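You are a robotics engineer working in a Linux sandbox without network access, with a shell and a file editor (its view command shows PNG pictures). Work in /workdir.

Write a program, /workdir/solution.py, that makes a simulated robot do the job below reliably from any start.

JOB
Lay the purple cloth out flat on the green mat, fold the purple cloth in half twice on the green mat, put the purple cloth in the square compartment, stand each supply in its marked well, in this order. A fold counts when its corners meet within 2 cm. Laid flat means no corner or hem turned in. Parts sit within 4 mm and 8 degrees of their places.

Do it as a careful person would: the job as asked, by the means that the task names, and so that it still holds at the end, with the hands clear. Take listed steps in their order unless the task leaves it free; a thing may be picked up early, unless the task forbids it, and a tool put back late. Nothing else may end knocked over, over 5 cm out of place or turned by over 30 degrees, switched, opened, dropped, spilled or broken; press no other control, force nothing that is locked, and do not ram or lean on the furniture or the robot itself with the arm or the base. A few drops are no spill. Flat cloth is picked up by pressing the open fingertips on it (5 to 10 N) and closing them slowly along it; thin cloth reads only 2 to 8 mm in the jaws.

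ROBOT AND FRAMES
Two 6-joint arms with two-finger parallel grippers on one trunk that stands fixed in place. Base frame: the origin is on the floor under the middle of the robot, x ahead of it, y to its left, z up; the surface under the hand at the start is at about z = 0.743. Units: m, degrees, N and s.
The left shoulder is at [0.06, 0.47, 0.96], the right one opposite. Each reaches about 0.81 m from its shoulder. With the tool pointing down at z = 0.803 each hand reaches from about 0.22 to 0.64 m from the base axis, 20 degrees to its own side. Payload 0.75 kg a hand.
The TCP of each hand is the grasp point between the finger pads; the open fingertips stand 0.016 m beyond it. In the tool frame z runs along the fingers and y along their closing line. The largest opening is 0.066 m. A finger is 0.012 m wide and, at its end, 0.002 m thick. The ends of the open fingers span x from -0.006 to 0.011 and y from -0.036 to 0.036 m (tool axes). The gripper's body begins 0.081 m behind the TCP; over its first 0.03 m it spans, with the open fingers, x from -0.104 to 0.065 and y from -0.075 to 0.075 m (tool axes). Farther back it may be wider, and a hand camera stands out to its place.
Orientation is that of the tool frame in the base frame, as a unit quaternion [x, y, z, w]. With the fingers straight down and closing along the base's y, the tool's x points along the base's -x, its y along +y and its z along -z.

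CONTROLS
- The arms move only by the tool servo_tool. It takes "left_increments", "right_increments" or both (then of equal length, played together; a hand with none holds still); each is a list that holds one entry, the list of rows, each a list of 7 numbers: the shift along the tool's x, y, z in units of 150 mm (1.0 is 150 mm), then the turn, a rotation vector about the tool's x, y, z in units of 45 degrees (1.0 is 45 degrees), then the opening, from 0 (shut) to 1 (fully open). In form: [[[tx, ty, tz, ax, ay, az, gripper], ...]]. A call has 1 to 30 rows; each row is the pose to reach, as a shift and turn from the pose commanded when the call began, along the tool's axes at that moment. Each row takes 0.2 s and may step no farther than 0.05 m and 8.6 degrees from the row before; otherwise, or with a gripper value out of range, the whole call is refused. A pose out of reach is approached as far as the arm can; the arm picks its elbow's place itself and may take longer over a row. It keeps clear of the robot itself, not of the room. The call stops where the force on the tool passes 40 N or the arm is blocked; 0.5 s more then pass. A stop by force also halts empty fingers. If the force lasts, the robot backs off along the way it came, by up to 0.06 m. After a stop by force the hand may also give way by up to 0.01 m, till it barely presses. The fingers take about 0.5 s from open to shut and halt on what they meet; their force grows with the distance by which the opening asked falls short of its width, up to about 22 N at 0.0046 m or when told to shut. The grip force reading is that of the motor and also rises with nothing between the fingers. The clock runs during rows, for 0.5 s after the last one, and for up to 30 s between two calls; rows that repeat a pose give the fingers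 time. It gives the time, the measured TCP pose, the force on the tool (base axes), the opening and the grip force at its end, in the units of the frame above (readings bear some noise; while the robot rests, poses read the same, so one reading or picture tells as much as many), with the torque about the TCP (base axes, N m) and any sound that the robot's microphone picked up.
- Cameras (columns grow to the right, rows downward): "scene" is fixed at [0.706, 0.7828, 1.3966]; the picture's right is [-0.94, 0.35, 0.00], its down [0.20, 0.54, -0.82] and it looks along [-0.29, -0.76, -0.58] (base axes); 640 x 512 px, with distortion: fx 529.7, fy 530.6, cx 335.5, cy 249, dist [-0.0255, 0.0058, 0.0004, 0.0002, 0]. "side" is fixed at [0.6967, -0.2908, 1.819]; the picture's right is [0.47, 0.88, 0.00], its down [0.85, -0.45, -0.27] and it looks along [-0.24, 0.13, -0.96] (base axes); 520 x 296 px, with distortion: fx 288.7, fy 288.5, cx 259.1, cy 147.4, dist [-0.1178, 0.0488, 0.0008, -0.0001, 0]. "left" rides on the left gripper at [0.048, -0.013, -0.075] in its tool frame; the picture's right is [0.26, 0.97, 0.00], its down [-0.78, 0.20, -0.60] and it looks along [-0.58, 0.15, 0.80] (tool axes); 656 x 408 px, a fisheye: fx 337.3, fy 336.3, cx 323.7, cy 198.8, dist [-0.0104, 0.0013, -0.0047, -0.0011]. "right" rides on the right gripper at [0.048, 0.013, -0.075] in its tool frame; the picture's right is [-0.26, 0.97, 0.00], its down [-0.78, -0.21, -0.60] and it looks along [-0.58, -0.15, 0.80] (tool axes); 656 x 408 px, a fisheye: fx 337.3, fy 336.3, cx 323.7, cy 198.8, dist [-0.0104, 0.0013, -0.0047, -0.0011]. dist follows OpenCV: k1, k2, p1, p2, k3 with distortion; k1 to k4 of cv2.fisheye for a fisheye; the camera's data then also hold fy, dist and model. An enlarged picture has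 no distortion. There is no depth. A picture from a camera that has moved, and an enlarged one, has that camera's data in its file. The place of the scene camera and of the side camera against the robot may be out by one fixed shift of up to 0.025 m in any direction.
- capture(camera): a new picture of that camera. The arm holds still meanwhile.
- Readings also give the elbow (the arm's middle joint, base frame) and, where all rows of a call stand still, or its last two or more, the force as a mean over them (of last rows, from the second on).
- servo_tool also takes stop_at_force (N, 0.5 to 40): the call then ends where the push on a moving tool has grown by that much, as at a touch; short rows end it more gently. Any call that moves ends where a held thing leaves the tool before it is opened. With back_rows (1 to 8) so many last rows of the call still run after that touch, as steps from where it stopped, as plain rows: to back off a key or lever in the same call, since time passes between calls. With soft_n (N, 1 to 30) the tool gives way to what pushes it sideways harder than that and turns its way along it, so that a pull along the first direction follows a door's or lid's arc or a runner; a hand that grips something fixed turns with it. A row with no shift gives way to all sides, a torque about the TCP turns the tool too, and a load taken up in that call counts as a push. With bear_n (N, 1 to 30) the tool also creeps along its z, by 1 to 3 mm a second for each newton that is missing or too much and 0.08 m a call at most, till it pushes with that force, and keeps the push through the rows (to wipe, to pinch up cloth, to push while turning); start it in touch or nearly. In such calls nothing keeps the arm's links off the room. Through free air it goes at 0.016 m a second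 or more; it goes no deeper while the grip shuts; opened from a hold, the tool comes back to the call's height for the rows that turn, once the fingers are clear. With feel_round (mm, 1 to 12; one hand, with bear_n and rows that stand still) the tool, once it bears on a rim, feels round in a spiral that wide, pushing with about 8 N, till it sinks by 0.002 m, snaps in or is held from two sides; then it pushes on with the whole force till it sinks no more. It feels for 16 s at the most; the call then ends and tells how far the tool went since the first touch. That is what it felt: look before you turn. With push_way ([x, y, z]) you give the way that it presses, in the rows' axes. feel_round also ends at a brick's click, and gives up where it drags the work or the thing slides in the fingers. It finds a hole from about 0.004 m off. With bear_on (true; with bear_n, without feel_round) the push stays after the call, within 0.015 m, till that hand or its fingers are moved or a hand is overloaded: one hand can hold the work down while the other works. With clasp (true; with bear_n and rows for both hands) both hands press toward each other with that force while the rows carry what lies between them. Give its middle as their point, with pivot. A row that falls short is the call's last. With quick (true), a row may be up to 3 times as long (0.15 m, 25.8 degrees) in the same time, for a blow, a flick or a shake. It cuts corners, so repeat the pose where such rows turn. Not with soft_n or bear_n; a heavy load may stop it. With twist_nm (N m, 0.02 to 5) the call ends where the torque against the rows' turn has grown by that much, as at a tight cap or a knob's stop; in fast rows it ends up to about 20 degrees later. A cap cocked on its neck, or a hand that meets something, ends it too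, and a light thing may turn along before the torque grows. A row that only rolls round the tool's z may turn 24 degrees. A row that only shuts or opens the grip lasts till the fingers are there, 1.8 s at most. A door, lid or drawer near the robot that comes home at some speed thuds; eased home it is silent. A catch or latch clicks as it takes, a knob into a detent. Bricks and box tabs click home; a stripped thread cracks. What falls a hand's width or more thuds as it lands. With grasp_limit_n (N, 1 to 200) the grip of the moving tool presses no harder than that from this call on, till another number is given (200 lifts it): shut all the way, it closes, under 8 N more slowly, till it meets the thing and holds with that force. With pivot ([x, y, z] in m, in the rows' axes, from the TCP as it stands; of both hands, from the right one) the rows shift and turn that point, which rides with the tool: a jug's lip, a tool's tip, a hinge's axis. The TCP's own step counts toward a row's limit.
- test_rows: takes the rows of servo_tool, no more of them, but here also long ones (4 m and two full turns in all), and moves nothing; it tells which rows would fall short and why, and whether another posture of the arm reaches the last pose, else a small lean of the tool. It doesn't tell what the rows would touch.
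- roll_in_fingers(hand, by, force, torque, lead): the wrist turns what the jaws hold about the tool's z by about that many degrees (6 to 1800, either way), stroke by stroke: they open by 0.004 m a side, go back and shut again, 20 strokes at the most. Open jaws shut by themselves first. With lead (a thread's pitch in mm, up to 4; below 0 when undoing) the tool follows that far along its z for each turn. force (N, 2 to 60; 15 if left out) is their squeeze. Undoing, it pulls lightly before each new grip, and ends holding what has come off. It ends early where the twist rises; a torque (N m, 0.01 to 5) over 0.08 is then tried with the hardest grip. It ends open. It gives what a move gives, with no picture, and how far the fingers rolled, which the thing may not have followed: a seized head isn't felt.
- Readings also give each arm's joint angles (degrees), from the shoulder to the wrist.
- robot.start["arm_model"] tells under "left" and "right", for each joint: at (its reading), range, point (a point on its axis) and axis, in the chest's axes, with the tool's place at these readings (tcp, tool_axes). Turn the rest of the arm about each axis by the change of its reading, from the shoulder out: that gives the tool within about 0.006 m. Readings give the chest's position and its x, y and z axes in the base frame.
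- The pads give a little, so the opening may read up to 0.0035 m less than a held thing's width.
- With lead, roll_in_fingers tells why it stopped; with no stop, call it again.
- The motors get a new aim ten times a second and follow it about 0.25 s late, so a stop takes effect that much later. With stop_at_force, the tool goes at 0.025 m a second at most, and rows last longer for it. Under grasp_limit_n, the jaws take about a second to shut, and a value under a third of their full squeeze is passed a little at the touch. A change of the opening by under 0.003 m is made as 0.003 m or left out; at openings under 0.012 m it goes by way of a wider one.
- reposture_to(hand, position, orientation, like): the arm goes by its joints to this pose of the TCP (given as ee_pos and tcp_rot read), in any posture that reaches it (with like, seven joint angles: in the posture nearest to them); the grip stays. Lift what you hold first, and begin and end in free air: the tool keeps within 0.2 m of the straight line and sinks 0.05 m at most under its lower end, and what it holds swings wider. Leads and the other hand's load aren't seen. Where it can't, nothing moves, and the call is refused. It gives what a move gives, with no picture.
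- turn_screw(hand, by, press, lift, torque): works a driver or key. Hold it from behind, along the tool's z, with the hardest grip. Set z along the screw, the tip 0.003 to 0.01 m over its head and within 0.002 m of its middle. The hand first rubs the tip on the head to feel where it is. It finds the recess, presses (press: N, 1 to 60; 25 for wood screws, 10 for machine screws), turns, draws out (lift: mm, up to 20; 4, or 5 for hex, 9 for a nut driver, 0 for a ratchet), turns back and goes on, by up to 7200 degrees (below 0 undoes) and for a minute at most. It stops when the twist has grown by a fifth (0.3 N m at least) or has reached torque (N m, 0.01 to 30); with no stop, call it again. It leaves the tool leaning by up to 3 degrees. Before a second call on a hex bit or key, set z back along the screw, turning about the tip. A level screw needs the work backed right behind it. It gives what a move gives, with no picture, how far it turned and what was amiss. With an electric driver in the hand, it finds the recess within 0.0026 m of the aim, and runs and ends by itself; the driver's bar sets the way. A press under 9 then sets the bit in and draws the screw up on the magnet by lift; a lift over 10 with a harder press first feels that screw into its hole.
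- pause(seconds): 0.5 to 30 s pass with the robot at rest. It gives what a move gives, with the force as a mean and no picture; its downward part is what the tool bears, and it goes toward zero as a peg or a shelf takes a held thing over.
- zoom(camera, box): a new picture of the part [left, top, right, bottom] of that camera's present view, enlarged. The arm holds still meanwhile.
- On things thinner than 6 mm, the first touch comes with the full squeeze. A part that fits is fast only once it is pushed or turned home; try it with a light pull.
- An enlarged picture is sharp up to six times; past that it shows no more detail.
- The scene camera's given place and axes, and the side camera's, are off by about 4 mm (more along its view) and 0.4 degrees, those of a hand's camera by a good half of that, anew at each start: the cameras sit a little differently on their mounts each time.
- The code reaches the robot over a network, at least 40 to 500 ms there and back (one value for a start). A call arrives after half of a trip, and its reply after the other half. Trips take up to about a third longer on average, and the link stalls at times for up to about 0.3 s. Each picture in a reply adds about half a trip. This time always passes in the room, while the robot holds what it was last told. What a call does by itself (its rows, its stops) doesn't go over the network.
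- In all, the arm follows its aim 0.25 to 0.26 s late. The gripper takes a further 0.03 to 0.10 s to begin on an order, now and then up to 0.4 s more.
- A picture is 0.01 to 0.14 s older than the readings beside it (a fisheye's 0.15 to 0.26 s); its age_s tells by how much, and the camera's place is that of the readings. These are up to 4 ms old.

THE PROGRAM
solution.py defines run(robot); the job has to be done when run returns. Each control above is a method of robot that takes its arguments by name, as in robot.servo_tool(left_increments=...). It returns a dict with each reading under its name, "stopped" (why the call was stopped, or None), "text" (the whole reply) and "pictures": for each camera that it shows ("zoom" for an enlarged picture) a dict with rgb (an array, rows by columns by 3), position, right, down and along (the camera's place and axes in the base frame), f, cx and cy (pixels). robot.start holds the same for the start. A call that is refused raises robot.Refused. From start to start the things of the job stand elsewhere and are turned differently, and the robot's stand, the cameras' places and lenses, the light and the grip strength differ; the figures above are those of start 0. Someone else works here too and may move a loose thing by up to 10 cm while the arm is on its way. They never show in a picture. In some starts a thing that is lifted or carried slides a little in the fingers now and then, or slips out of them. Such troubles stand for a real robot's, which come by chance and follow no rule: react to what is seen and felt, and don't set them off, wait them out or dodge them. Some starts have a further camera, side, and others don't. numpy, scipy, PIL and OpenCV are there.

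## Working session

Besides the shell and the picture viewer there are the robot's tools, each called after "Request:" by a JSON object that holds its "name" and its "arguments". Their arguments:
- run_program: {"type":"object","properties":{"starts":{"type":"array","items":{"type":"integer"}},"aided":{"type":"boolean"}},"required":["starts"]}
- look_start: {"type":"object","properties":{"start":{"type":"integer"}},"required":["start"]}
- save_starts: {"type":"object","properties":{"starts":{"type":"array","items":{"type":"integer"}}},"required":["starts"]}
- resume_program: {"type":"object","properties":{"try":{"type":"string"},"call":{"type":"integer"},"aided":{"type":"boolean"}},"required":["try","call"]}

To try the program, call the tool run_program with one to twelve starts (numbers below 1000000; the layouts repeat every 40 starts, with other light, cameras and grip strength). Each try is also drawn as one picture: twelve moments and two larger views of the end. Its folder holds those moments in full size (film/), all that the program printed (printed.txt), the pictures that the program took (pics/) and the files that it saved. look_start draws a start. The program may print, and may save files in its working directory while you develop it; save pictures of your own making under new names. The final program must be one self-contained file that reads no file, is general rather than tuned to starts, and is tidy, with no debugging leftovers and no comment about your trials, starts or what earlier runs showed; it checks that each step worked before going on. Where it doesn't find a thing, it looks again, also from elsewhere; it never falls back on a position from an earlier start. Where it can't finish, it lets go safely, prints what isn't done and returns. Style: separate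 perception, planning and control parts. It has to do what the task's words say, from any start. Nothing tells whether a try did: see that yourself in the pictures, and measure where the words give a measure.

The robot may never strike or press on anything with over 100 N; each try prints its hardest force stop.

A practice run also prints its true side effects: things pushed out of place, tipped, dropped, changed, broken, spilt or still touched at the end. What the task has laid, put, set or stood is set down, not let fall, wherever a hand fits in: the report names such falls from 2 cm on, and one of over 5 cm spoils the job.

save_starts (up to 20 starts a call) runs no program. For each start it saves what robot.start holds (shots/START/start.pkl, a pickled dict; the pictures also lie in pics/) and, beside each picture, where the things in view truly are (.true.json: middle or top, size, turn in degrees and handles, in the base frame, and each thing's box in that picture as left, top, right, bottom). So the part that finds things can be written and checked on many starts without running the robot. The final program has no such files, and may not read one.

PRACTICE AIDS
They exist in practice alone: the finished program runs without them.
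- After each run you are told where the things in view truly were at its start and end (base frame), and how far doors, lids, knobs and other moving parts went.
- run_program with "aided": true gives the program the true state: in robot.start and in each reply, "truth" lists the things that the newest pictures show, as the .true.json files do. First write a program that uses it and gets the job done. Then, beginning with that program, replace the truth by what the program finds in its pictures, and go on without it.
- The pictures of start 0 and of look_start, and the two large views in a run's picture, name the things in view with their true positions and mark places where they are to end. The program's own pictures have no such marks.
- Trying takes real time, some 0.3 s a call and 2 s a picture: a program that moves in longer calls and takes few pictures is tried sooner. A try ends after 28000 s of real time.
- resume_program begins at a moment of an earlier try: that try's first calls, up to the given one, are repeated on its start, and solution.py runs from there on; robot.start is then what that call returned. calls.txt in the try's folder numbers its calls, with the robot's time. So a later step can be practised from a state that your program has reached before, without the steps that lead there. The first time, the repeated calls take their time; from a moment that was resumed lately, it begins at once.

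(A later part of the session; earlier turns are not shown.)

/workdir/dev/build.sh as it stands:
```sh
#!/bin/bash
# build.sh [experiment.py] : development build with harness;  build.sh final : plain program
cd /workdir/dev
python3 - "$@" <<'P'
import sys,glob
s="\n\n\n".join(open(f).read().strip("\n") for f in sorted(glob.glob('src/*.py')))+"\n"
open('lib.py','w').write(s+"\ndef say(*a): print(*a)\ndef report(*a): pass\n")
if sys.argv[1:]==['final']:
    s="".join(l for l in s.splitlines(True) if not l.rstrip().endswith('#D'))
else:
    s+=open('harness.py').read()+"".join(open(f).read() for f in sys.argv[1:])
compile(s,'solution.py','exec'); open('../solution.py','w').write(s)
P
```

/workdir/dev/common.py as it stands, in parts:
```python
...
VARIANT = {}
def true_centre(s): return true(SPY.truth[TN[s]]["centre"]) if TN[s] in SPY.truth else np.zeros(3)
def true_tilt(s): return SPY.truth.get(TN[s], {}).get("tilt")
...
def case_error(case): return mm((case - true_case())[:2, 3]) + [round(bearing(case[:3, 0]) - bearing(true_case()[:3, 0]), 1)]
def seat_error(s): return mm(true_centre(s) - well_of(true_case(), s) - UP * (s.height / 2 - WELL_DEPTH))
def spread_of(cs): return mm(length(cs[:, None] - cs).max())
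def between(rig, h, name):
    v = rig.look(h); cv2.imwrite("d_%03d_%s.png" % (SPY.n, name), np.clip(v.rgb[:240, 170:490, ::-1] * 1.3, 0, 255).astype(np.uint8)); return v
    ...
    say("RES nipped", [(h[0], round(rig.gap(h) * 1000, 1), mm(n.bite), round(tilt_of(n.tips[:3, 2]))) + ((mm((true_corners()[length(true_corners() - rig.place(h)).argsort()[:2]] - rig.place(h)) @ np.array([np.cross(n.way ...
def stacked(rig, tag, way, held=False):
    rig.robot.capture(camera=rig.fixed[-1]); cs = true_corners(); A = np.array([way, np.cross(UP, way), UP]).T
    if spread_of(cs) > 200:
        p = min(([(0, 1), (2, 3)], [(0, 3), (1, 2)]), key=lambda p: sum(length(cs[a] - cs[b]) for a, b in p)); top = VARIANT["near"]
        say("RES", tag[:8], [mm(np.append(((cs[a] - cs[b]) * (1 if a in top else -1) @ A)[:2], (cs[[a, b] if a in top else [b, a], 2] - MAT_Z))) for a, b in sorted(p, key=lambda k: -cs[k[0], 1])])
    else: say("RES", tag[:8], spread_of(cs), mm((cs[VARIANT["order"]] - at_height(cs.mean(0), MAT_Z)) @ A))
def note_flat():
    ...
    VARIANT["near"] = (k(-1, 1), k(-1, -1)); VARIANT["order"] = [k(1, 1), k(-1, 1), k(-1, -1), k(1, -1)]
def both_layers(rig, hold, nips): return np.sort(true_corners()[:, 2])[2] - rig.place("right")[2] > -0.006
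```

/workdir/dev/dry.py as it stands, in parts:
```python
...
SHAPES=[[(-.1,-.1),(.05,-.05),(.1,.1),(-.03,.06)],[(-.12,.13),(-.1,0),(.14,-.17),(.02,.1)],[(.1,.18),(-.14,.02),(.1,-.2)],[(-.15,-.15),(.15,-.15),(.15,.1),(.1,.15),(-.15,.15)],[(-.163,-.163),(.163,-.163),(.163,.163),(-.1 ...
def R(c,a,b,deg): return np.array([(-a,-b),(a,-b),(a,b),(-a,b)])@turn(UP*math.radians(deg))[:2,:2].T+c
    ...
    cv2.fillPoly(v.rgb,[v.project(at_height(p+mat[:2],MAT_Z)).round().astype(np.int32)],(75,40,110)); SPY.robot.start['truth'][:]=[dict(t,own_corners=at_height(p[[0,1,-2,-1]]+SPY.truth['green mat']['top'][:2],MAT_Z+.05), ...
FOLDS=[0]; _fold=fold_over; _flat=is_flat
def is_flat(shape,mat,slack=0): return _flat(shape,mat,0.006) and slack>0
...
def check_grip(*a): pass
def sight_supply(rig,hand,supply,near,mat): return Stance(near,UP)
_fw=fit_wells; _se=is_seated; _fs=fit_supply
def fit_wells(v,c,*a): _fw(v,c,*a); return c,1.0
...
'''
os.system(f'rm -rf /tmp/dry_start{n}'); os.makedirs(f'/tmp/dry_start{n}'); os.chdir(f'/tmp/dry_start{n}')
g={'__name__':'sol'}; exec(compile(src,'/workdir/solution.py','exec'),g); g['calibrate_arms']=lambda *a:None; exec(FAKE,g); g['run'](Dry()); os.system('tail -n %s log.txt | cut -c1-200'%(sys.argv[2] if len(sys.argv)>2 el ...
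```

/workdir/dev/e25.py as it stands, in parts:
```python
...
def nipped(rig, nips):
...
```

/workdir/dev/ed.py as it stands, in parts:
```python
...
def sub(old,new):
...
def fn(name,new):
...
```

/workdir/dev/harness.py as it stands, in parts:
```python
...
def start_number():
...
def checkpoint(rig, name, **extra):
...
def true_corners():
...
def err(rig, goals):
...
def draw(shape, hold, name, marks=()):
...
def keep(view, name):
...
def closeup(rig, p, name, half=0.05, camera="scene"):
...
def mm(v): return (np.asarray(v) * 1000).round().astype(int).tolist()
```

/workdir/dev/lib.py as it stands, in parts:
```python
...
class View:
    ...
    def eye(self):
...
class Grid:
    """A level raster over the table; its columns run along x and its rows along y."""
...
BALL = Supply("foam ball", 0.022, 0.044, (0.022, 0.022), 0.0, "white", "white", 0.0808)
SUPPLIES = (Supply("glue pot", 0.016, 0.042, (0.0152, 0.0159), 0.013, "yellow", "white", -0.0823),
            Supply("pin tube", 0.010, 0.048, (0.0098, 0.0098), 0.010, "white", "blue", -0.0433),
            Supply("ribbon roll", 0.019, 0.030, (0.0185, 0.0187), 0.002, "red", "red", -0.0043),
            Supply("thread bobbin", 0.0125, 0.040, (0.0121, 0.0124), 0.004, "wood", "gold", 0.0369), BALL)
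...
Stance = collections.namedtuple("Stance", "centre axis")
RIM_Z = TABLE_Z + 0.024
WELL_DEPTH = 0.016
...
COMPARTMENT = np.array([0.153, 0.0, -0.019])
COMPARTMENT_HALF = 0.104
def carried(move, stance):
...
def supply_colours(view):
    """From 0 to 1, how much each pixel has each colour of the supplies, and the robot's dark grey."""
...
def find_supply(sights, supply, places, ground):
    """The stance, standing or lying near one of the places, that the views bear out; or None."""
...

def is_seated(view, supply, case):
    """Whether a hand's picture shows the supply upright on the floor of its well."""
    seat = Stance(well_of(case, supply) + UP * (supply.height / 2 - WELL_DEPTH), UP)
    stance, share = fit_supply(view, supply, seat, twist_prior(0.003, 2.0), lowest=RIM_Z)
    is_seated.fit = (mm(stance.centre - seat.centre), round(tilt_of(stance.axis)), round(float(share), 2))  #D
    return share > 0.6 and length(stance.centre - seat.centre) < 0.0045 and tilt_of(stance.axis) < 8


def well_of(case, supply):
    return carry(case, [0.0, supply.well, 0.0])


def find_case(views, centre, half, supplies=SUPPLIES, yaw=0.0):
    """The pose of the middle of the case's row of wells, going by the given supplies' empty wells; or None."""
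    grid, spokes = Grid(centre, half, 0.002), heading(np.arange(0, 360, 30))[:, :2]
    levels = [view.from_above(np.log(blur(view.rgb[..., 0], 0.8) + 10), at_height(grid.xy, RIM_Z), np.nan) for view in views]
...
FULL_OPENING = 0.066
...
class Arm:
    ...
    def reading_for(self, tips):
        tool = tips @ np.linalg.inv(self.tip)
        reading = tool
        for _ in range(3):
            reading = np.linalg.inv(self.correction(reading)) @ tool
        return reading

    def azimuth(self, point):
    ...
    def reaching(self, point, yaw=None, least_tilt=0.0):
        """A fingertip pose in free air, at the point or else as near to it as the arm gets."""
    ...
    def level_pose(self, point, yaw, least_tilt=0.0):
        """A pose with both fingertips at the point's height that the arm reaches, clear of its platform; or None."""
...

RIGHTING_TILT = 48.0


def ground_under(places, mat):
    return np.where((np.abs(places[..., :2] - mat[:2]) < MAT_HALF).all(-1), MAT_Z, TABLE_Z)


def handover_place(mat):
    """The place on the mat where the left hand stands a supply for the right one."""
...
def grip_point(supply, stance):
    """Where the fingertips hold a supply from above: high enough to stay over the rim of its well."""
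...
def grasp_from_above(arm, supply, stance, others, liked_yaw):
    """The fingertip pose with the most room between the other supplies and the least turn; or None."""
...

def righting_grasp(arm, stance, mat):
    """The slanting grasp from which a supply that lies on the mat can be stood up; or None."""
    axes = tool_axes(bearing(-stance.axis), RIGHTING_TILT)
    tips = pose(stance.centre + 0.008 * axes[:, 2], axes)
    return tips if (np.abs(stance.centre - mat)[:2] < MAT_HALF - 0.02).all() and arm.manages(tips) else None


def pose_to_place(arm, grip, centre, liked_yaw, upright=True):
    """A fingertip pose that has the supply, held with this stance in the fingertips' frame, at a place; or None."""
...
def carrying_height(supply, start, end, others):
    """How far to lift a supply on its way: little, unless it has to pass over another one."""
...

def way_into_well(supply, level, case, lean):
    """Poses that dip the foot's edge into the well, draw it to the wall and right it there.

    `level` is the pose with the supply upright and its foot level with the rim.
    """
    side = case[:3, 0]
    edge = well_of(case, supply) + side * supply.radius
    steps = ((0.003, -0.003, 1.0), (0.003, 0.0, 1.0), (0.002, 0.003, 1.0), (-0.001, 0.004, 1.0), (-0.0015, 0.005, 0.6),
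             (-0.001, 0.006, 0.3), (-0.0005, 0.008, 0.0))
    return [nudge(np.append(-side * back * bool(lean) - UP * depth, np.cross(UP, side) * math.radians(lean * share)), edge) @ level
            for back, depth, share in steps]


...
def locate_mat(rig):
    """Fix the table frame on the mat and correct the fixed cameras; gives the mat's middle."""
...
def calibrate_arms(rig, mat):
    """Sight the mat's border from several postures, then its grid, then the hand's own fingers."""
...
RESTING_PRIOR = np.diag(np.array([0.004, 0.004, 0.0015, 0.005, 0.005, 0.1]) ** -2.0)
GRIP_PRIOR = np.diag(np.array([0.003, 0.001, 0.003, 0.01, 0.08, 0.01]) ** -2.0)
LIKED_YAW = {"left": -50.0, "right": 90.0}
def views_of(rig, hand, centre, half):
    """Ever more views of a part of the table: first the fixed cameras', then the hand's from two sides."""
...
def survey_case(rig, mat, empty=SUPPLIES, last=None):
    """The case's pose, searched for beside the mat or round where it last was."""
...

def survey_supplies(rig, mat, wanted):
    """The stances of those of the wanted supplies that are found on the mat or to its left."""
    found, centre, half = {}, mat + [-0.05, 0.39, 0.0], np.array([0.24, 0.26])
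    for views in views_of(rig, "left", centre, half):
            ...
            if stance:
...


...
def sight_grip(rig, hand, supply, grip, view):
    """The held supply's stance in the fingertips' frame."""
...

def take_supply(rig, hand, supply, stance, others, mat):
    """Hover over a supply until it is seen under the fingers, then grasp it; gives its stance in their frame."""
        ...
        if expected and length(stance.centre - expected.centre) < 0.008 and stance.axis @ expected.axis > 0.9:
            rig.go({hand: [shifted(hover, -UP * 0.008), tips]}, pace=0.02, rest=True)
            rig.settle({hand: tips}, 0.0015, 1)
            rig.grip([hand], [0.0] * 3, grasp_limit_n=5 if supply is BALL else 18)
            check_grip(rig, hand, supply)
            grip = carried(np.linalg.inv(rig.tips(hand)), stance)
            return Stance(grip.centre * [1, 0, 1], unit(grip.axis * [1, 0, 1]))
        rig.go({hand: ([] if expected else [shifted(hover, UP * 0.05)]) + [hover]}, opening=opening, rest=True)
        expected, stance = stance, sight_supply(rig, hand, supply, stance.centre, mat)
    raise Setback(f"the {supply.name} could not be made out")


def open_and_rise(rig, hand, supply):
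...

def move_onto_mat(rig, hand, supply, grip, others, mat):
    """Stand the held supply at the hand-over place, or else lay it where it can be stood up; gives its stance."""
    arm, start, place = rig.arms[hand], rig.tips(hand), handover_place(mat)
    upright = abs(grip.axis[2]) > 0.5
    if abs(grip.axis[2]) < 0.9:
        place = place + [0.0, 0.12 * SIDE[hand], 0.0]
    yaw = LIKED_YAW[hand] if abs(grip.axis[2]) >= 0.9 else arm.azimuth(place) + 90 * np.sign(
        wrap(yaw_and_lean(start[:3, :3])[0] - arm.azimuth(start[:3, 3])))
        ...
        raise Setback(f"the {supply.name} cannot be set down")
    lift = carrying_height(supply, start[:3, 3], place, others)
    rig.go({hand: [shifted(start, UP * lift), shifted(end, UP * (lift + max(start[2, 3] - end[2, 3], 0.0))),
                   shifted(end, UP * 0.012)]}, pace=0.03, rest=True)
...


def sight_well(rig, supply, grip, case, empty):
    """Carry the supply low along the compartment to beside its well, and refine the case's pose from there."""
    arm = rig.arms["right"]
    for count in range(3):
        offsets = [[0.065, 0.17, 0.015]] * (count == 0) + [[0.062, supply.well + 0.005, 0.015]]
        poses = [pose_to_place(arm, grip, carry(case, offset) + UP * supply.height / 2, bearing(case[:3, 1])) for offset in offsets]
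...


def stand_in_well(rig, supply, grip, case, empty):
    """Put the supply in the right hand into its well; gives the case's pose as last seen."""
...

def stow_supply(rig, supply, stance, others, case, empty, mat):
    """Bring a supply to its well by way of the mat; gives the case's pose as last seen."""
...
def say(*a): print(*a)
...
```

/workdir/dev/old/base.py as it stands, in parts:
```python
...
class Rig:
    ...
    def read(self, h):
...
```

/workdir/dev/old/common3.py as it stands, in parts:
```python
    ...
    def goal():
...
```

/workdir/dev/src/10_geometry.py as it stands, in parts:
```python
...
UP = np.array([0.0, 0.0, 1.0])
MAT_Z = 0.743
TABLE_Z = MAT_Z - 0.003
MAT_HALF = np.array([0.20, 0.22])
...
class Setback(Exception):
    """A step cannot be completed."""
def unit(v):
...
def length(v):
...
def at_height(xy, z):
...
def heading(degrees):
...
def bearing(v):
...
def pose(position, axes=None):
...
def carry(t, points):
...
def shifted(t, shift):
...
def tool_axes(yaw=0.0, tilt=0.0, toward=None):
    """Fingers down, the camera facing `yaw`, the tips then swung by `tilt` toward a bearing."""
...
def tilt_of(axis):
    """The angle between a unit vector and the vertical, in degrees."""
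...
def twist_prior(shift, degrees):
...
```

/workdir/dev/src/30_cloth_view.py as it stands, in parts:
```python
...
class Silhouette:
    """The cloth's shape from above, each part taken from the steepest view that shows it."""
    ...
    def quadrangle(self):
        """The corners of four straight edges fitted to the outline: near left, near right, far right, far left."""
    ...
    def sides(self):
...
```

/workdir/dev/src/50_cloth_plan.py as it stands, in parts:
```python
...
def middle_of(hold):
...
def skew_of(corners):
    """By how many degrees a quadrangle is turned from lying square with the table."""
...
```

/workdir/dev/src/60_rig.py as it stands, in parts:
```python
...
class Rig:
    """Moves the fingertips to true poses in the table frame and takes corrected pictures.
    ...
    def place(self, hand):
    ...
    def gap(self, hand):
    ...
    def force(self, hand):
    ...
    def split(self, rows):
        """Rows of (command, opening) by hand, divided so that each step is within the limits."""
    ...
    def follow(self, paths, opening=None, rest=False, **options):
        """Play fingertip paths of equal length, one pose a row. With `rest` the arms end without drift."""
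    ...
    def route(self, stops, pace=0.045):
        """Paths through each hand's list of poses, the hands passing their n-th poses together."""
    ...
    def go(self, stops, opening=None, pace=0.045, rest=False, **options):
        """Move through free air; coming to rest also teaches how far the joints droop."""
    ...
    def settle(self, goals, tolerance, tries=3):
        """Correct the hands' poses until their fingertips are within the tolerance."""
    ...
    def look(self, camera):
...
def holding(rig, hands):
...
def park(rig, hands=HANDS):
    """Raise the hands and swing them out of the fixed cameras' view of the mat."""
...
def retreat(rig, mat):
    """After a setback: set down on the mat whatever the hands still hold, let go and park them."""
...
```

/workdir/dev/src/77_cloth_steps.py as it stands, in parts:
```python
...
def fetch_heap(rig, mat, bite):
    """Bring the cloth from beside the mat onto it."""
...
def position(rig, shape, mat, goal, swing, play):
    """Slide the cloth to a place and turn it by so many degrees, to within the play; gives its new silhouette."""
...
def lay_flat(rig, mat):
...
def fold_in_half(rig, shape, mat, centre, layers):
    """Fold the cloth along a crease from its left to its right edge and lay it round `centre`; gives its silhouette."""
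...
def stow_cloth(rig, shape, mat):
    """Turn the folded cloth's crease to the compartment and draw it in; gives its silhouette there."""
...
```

```bash
cd /workdir/dev; cat > /tmp/e.py <<'E'
from ed import *
fn('is_seated','''def is_seated(view, supply, case):
    """Whether a hand's picture shows the supply upright on the floor of its well."""
    seat = seat_of(case, supply)
    stance, share = fit_supply(view, supply, seat, twist_prior(0.003, 2.0), lowest=RIM_Z)
    offset = stance.centre - seat.centre
    aside = length(np.cross(offset, unit(seat.centre - view.eye)))
    say("RES seated?", supply.name, mm(offset), mm(aside), round(tilt_of(stance.axis)), round(float(share), 2), "true", seat_error(supply), true_tilt(supply))  #D
    return share > 0.55 and aside < 0.0037 and length(offset) < 0.006 and tilt_of(stance.axis) < 8
''')
fn('well_of','''def well_of(case, supply):
    return carry(case, [0.0, supply.well, 0.0])


def seat_of(case, supply):
    return Stance(well_of(case, supply) + UP * (supply.height / 2 - WELL_DEPTH), UP)
''')
sub('RIGHTING_TILT = 48.0\n','RIGHTING_TILT = 48.0\nENTRY_LEAN = 18.0\nTABLE_EDGE = 0.19\n')
fn('ground_under','''class Bench:
    """What is known of the mat, the case and the supplies that still wait for their wells."""

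    def __init__(self, mat, case):
        self.mat, self.case = mat, case
        self.waiting = list(SUPPLIES)
        self.stances = {}
        self.disproved = collections.defaultdict(list)

    def ground(self, places):
        """The height of what lies under each place."""
        local = carry(np.linalg.inv(self.case), at_height(places, RIM_Z))[..., :2]
        areas = ((local - COMPARTMENT[:2], COMPARTMENT_HALF), (local - [0.11, 0.0], [0.155, 0.111]),
                 (places[..., :2] - self.mat[:2], MAT_HALF))
        return np.select([(np.abs(offsets) < half).all(-1) for offsets, half in areas],
                         [RIM_Z + COMPARTMENT[2] + 0.006, RIM_Z, MAT_Z], TABLE_Z)

    def places_for(self, supply, centre, half):
        """The places on a part of the table where the supply may still be."""
        places = Grid(centre, half, 0.005).xy.reshape(-1, 2)
        for taken in self.disproved[supply] + list(self.stances.values()):
            places = places[length(places - taken.centre[:2]) > 0.025]
        for other in set(SUPPLIES).difference(self.waiting):
            places = places[length(places - well_of(self.case, other)[:2]) > 0.025]
        return places[places[:, 0] > TABLE_EDGE]
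''')
sub('def way_into_well(supply, level, case, lean):','def way_into_well(supply, level, case):')
sub('    side = case[:3, 0]\n','    side, lean = case[:3, 0], 0.0 if supply is BALL else ENTRY_LEAN\n')
fn('survey_supplies','''def survey_supplies(rig, bench):
    """Note where the waiting supplies are: left of the mat or, if none is there, on the mat or by the case."""
    half = np.array([0.26, 0.26])
    for hand, offset in (("left", [-0.03, 0.39, 0.0]), ("right", [0.0, 0.0, 0.0]), ("right", [0.0, -0.39, 0.0])):
        for views in views_of(rig, hand, bench.mat + offset, half):
            sights = [(view, supply_colours(view)) for view in views]
            for supply in [s for s in bench.waiting if s not in bench.stances]:
                stance = find_supply(sights, supply, bench.places_for(supply, bench.mat + offset, half), bench.ground)
                say("RES survey", supply.name, find_supply.scores, stance and mm(stance.centre - true_centre(supply)))  #D
                if stance:
                    bench.stances[supply] = stance
            if len(bench.stances) == len(bench.waiting):
                break
        if bench.stances:
            return
    bench.disproved.clear()
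    raise Setback("not found: " + ", ".join(supply.name for supply in bench.waiting))
''')
fn('sight_supply','''def sight_supply(rig, hand, supply, expected, bench):
    """The stance of a resting supply from the picture of the hand that hovers by it."""
    view = rig.look(hand)
    places = Grid(expected.centre, 0.11, 0.004).xy.reshape(-1, 2)
    stance = find_supply([(view, supply_colours(view))], supply, places[places[:, 0] > TABLE_EDGE], bench.ground)
    if stance is None:
        bench.disproved[supply].append(expected)
        raise Setback(f"the {supply.name} is not where it seemed to be")
    fitted, share = fit_supply(view, supply, stance, RESTING_PRIOR)
    say("  sight", hand, supply.name, find_supply.scores, round(share, 2), mm(fitted.centre - true_centre(supply)), "moved", mm(fitted.centre - expected.centre))  #D
    return fitted if share > 0.6 else stance
''')
sub('def take_supply(rig, hand, supply, stance, others, mat):','def take_supply(rig, hand, supply, stance, bench):')
sub('''righting_grasp(arm, stance, mat)
        tips = grasp_from_above(arm, supply, stance, others, LIKED_YAW[hand]) if tips is None else tips
        if tips is None:
''','''righting_grasp(arm, stance, bench.mat)
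        tips = grasp_from_above(arm, supply, stance, bench.stances, LIKED_YAW[hand]) if tips is None else tips
        if tips is None:
            bench.disproved[supply].append(stance)
''')
sub('''            rig.go({hand: [shifted(hover, -UP * 0.008), tips]}, pace=0.02, rest=True)
            rig.settle({hand: tips}, 0.0015, 1)
            rig.grip([hand], [0.0] * 3, grasp_limit_n=5 if supply is BALL else 18)
            check_grip(rig, hand, supply)
            grip = carried(np.linalg.inv(rig.tips(hand)), stance)
            return Stance(grip.centre * [1, 0, 1], unit(grip.axis * [1, 0, 1]))
''','''            return grasp(rig, hand, supply, stance, tips)
''')
sub('sight_supply(rig, hand, supply, stance.centre, mat)','sight_supply(rig, hand, supply, stance, bench)')
sub('def take_supply(','''def grasp(rig, hand, supply, stance, tips):
    """Come down round the supply and close the fingers on it; gives its stance in their frame."""
    rig.go({hand: [shifted(rig.tips(hand), -UP * 0.008), tips]}, pace=0.02, rest=True)
    rig.settle({hand: tips}, 0.0015, 1)
    rig.grip([hand], [0.0] * 3, grasp_limit_n=5 if supply is BALL else 18)
    check_grip(rig, hand, supply)
    grip = carried(np.linalg.inv(rig.tips(hand)), stance)
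    return Stance(grip.centre * [1, 0, 1], unit(grip.axis * [1, 0, 1]))


def take_supply(''')
sub('def move_onto_mat(rig, hand, supply, grip, others, mat):','def move_onto_mat(rig, hand, supply, grip, bench):')
sub('rig.tips(hand), handover_place(mat)','rig.tips(hand), handover_place(bench.mat)')
sub('carrying_height(supply, start[:3, 3], place, others)\n','carrying_height(supply, start[:3, 3], place, bench.stances)\n')
sub('''    for count in range(3):
        offsets = [[0.065, 0.17, 0.015]] * (count == 0) + [[0.062''','''    for _ in range(3):
        outside = carry(np.linalg.inv(case), rig.place("right"))[1] > 0.17
        offsets = [[0.065, 0.17, 0.015]] * int(outside) + [[0.062''')
fn('stand_in_well','''def stand_in_well(rig, supply, grip, bench):
    """Put the supply in the right hand into its well."""
    hand, arm = "right", rig.arms["right"]

    def level_with_rim():
        tips = pose_to_place(arm, grip, well_of(bench.case, supply) + UP * supply.height / 2, bearing(bench.case[:3, 1]))
        if tips is None:
            raise Setback(f"the well of the {supply.name} is out of reach")
        return tips

    rig.go({hand: [shifted(rig.tips(hand), UP * 0.03)]}, rest=True)
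    grip = sight_grip(rig, hand, supply, grip, rig.look(hand))
    bench.case = sight_well(rig, supply, grip, bench.case, bench.waiting)
    for _ in range(3):
        rig.go({hand: [shifted(level_with_rim(), UP * 0.015 + bench.case[:3, 1] * 0.004)]}, pace=0.02, rest=True)
        view = rig.look(hand)
        grip = sight_grip(rig, hand, supply, grip, view)
        fitted, rims = fit_wells(view, bench.case, [supply], (supply, carried(rig.tips(hand), grip)), (0.003, 0.0015))
        say("  near look", round(rims, 2), ((well_of(fitted, supply) - well_of(bench.case, supply)) * 1000).round(1))  #D
        if rims > 0.2:
            bench.case = fitted
        level = level_with_rim()
        way = way_into_well(supply, level, bench.case)
        rig.settle({hand: way[0]}, 0.0006)
        rig.follow(rig.route({hand: way[1:]}, 0.003), rest=True)
        view, tips = rig.look(hand), rig.tips(hand)
        expected, axes = carried(tips, grip), np.kron(np.eye(2), tips[:3, :3])
        stance, share = fit_supply(view, supply, expected, axes @ GRIP_PRIOR @ axes.T, (0.006, 0.003, 0.001), RIM_Z + 0.004)
        stance = stance if share > 0.75 and supply is not BALL else expected
        depth = RIM_Z + supply.height / 2 - stance.centre[2]
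        say("RES entered", supply.name, "depth", mm(depth), "tilt", round(tilt_of(stance.axis)), round(share, 2), "true", mm(RIM_Z + supply.height / 2 - true_centre(supply)[2]), true_tilt(supply), rig.force(hand).round(), err(rig, {hand: way[-1]}), case_error(bench.case))  #D
        if depth > 0.004 and tilt_of(stance.axis) < 12:
            lag = way[-1][:3, 3] - tips[:3, 3]
            rig.follow(rig.route({hand: [shifted(level, 0.7 * lag - UP * (WELL_DEPTH - 0.001))]}, 0.004), rest=True)
            open_and_rise(rig, hand, supply)
            return
        rig.go({hand: [shifted(tips, UP * 0.02)]}, pace=0.02)
    raise Setback(f"the {supply.name} would not go into its well")


def looks_seated(rig, supply, case):
    """Whether the hand, just over the well, sees the supply seated there, if need be from a second place."""
    if is_seated(rig.look("right"), supply, case):
        return True
    rig.go({"right": [shifted(rig.tips("right"), UP * 0.015 + case[:3, 0] * 0.03)]}, pace=0.02, rest=True)
    return is_seated(rig.look("right"), supply, case)


def regrasp(rig, supply, case):
    """Grasp a supply that has jammed in the mouth of its well; gives its stance in the fingertips' frame."""
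    stance = Stance(seat_of(case, supply).centre + UP * 0.003, UP)
    tips = pose(grip_point(supply, stance), tool_axes(bearing(case[:3, 1])))
    rig.go({"right": [shifted(tips, UP * 0.045)]}, opening=min(2 * supply.radius + 0.026, FULL_OPENING), rest=True)
    return grasp(rig, "right", supply, stance, tips)
''')
fn('stow_supply','''def stow_supply(rig, supply, bench):
    """Bring a supply to its well by way of the mat."""
    stance, arm = bench.stances.pop(supply), rig.arms["right"]
    for _ in range(5):
        hand = "right" if stance.centre[1] < 0.03 and arm.level_pose(stance.centre, arm.azimuth(stance.centre)) is not None else "left"
        grip = take_supply(rig, hand, supply, stance, bench)
        if hand == "right" and grip.axis[2] < -0.97:
            break
        stance = move_onto_mat(rig, hand, supply, grip, bench)
    else:
        raise Setback(f"the {supply.name} could not be stood up")
    for count in range(3):
        stand_in_well(rig, supply, regrasp(rig, supply, bench.case) if count else grip, bench)
        if looks_seated(rig, supply, bench.case):
            park(rig, ["right"])
            return
    raise Setback(f"the {supply.name} does not stand in its well")


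def stow_supplies(rig, bench):
    """Stand the waiting supplies in their wells, the nearest first."""
    for _ in range(16):
        try:
            if not bench.stances:
                survey_supplies(rig, bench)
            supply = min(bench.stances, key=lambda s: length(bench.stances[s].centre - handover_place(bench.mat)))
            stow_supply(rig, supply, bench)
            bench.waiting.remove(supply)
        except Setback as why:
            print(f"Setback: {why}.")
            setback(why)  #D
            retreat(rig, bench.mat)
            bench.stances.clear()
        if not bench.waiting:
            return
''')
sub('''    if abs(grip.axis[2]) < 0.9:
''','''    if abs(grip.axis[2]) < 0.8:
''')
sub('if abs(grip.axis[2]) >= 0.9 else','if abs(grip.axis[2]) >= 0.8 else')
E
python3 - < /tmp/e.py
python3 - <<'E'
s=open('/workdir/dev/common.py').read()
a=s.index('def between'); b=s.index('def stacked')
s=s[:a]+'''def nipped(rig, nips): say("RES nipped", [(h[0], round(rig.gap(h) * 1000, 1), mm(n.bite), round(tilt_of(n.tips[:3, 2]))) for h, n in nips.items()])
def setback(why): say("RES SETBACK", why, [l.split(" in ")[-1] for l in traceback.format_exc().split("\\n") if l.startswith("  File")][1:])
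def hanging(rig, hold):
    closeup(rig, middle_of({h: rig.tips(h) for h in hold}) - UP * 0.07, "hang", 0.13)
    say("RES hanging", [round(rig.gap(h) * 1000, 1) for h in hold], mm(true_corners()[VARIANT["order"]] - np.mean([rig.place(h) for h in hold], 0)))
'''+s[b:s.index('def both_layers')]
open('/workdir/dev/common.py','w').write(s)
s=open('/workdir/dev/dry.py').read()
a=s.index('FOLDS=[0]'); b=s.index("'''\nos.system")
s=s[:a]+'''FOLDS=[0]; _fold=hang_and_lay; _flat=is_flat
def is_flat(shape,slack=0): return _flat(shape,0.006) and slack>0
Silhouette.agrees_with=lambda *a:True
_slide=slide
def slide(rig,shape,goal,swing): _slide(rig,shape,goal,swing); SHAPES[:]=[R(goal[:2]-SPY.mat[:2],.165 if FOLDS[0]==1 else .082,.082,1)]
def check_grip(*a): pass
def sight_supply(rig,hand,supply,near,mat): return near
_fw=fit_wells; _se=is_seated; _fs=fit_supply
def fit_wells(v,c,*a): _fw(v,c,*a); return c,1.0
def is_seated(*a): _se(*a); return np.random.rand()>0.6
def fit_supply(v,s,st,*a,**k): _fs(v,s,st,*a,**k); return st,0.9
def hang_and_lay(rig,hold,crease,*a):
    r=_fold(rig,hold,crease,*a); FOLDS[0]+=1; c=(crease-SPY.mat)[:2]+[0.066,0]
    SHAPES[:]=[R(c,.082,.165 if FOLDS[0]==1 else .082,-2)]; return r
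for _n in "gathered is_folded is_stowed".split():
    if _n in globals(): globals()[_n]=(lambda f: lambda *a,**k: [f(*a,**k),True][1])(globals()[_n])
'''+s[b:]
open('/workdir/dev/dry.py','w').write(s)
E
mv e25.py old/; cat > e26.py <<'E'
DEADLINE = 2300
def gathered(rig, hold, tag, layers):
    if layers > 1:
        for h in hold: keep(rig.look(h), "pinch" + h)
    closeup(rig, middle_of(hold), "pinch", 0.12)
    cs = true_corners()[VARIANT["order"]] - middle_of(hold)
    say("RES pinch", tag, [round(rig.gap(h) * 1000, 1) for h in hold], mm(cs[:, :2]))
    if layers == 1: return holding(rig, hold)
    return holding(rig, hold) and abs(cs[0, 0] - cs[3, 0]) < 0.305
def experiment(robot):
    n = start_number(); VARIANT.update(bite=(0.024, 0.03)[n // 2 % 2])
    first = [(0.046, 13.0, False), (0.046, 13.0, True), (0.046, 8.0, True)][n % 3]
    VARIANT["pinches"] = [first, (0.046, 16.0, not first[2]), (0.052, 13.0, True), (0.058, 13.0, True), (0.064, 13.0, True)]
    rig = Rig(robot); park(rig); SPY.mat = mat = locate_mat(rig); calibrate_arms(rig, mat); park(rig); checkpoint(rig, "cal"); say("RES cams", rig.fixed)
    for bite in (0.022, 0.03, 0.038, 0.03):
        try:
            if fetch_heap(rig, mat, bite): break
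        except Setback as why: setback(why); retreat(rig, mat)
    centre = np.array([np.clip(0.45, mat[0] - 0.025, mat[0] + 0.025), mat[1] - 0.01, MAT_Z])
    for attempt in range(3):
        try:
            shape = lay_flat(rig, mat); note_flat(); checkpoint(rig, "flat")
            shape = fold_in_half(rig, shape, mat, centre, 1); draw(shape, {}, "F1"); checkpoint(rig, "F1"); say("RES fold1", mm(shape.sides())); stacked(rig, "released", heading(180.0))
            shape = position(rig, shape, mat, centre, -90 - skew_of(shape.quadrangle()), 0.012); checkpoint(rig, "T1"); stacked(rig, "turned", heading(90.0))
            shape = fold_in_half(rig, shape, mat, np.array([max(0.42, mat[0] - 0.08), mat[1] + 0.005, MAT_Z]), 2); draw(shape, {}, "F2"); checkpoint(rig, "F2"); say("RES fold2", mm(shape.sides())); stacked(rig, "released", heading(180.0))
            closeup(rig, at_height(shape.centre, MAT_Z), "F2s", 0.08)
            shape = stow_cloth(rig, shape, mat); draw(shape, {}, "box"); stacked(rig, "boxed", heading(-90.0)); checkpoint(rig, "box")
            c = at_height(shape.centre, MAT_Z); closeup(rig, c, "boxs", 0.08)
            for yaw, off in ((90, [0.04, 0.04, 0.1]), (0, [0.0, 0.05, 0.1])):
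                rig.go({"right": [rig.arms["right"].reaching(c + off, yaw)]}, opening=FULL_OPENING, rest=True); keep(rig.look("right"), "boxh")
            park(rig)
            break
        except Setback as why: setback(why); retreat(rig, mat)
    else: return
    bench = Bench(mat, survey_case(rig, mat)); stow_supplies(rig, bench); say("RES END", [s.name for s in bench.waiting])
E
./build.sh common.py e26.py; for n in 0 5 2; do python3 dry.py $n 3 & done; wait; grep -h -E "SETBACK|Error" /tmp/dry_start{0,5,2}/log.txt | cut -c1-200 | head
```

```text
[#464 634s r25] RES seated? foam ball [0, 0, 0] 0 0 0.9 true [79, 740, -8] 0
[#465 638s r25] RES END []
[#465 638s r25] END
[#681 1022s r304] RES SETBACK not found: glue pot, pin tube, thread bobbin ['survey_supplies']
[#683 1024s r304] RES END ['glue pot', 'pin tube', 'thread bobbin']
[#683 1024s r304] END
Setback: not found: glue pot, pin tube, thread bobbin.
Setback: not found: glue pot, pin tube, thread bobbin.
Setback: not found: glue pot, pin tube, thread bobbin.
Setback: not found: glue pot, pin tube, thread bobbin.
Setback: not found: glue pot, pin tube, thread bobbin.
Setback: not found: glue pot, pin tube, thread bobbin.
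Setback: not found: glue pot, pin tube, thread bobbin.
Setback: not found: glue pot, pin tube, thread bobbin.
Setback: not found: glue pot, pin tube, thread bobbin.
Setback: not found: glue pot, pin tube, thread bobbin.
Setback: not found: glue pot, pin tube, thread bobbin.
Setback: not found: glue pot, pin tube, thread bobbin.
Setback: not found: glue pot, pin tube, thread bobbin.
Setback: not found: glue pot, pin tube, thread bobbin.
[#798 1150s r305] RES SETBACK not found: glue pot, pin tube, thread bobbin ['survey_supplies']
[#800 1152s r305] RES END ['glue pot', 'pin tube', 'thread bobbin']
[#800 1152s r305] END
Setback: the foam ball does not stand in its well.
Setback: the foam ball does not stand in its well.
Setback: not found: glue pot, pin tube, thread bobbin.
Setback: not found: glue pot, pin tube, thread bobbin.
Setback: not found: glue pot, pin tube, thread bobbin.
Setback: not found: glue pot, pin tube, thread bobbin.
Setback: not found: glue pot, pin tube, thread bobbin.
Setback: not found: glue pot, pin tube, thread bobbin.
Setback: not found: glue pot, pin tube, thread bobbin.
Setback: not found: glue pot, pin tube, thread bobbin.
Setback: not found: glue pot, pin tube, thread bobbin.
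Setback: not found: glue pot, pin tube, thread bobbin.
Setback: not found: glue pot, pin tube, thread bobbin.
Setback: not found: glue pot, pin tube, thread bobbin.
[#343 476s r47] RES SETBACK not found: glue pot, pin tube, thread bobbin ['survey_supplies']
[#369 518s r66] RES SETBACK not found: glue pot, pin tube, thread bobbin ['survey_supplies']
[#395 560s r86] RES SETBACK not found: glue pot, pin tube, thread bobbin ['survey_supplies']
[#421 602s r106] RES SETBACK not found: glue pot, pin tube, thread bobbin ['survey_supplies']
[#447 644s r127] RES SETBACK not found: glue pot, pin tube, thread bobbin ['survey_supplies']
[#473 686s r147] RES SETBACK not found: glue pot, pin tube, thread bobbin ['survey_supplies']
[#499 728s r166] RES SETBACK not found: glue pot, pin tube, thread bobbin ['survey_supplies']
[#525 770s r186] RES SETBACK not found: glue pot, pin tube, thread bobbin ['survey_supplies']
[#551 812s r207] RES SETBACK not found: glue pot, pin tube, thread bobbin ['survey_supplies']
[#577 854s r225] RES SETBACK not found: glue pot, pin tube, thread bobbin ['survey_supplies']
```

```bash
cd /workdir/dev; grep -h -E "SETBACK|Error" /tmp/dry_start{0,5,2}/log.txt | grep -v "not found" | cut -c1-200 | head -5; sed -i 's/^def check_grip(\*a): pass/def check_grip(*a): pass\ndef find_supply(sights,s,*a): find_supply.scores=0; return Stance(true_centre(s) if TN[s] in SPY.truth else np.array([.4,.3,.76]),UP)/' dry.py
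```

```text
[#330 429s r28] RES SETBACK the foam ball does not stand in its well ['stow_supply']
[#404 523s r36] RES SETBACK the foam ball does not stand in its well ['stow_supply']
```

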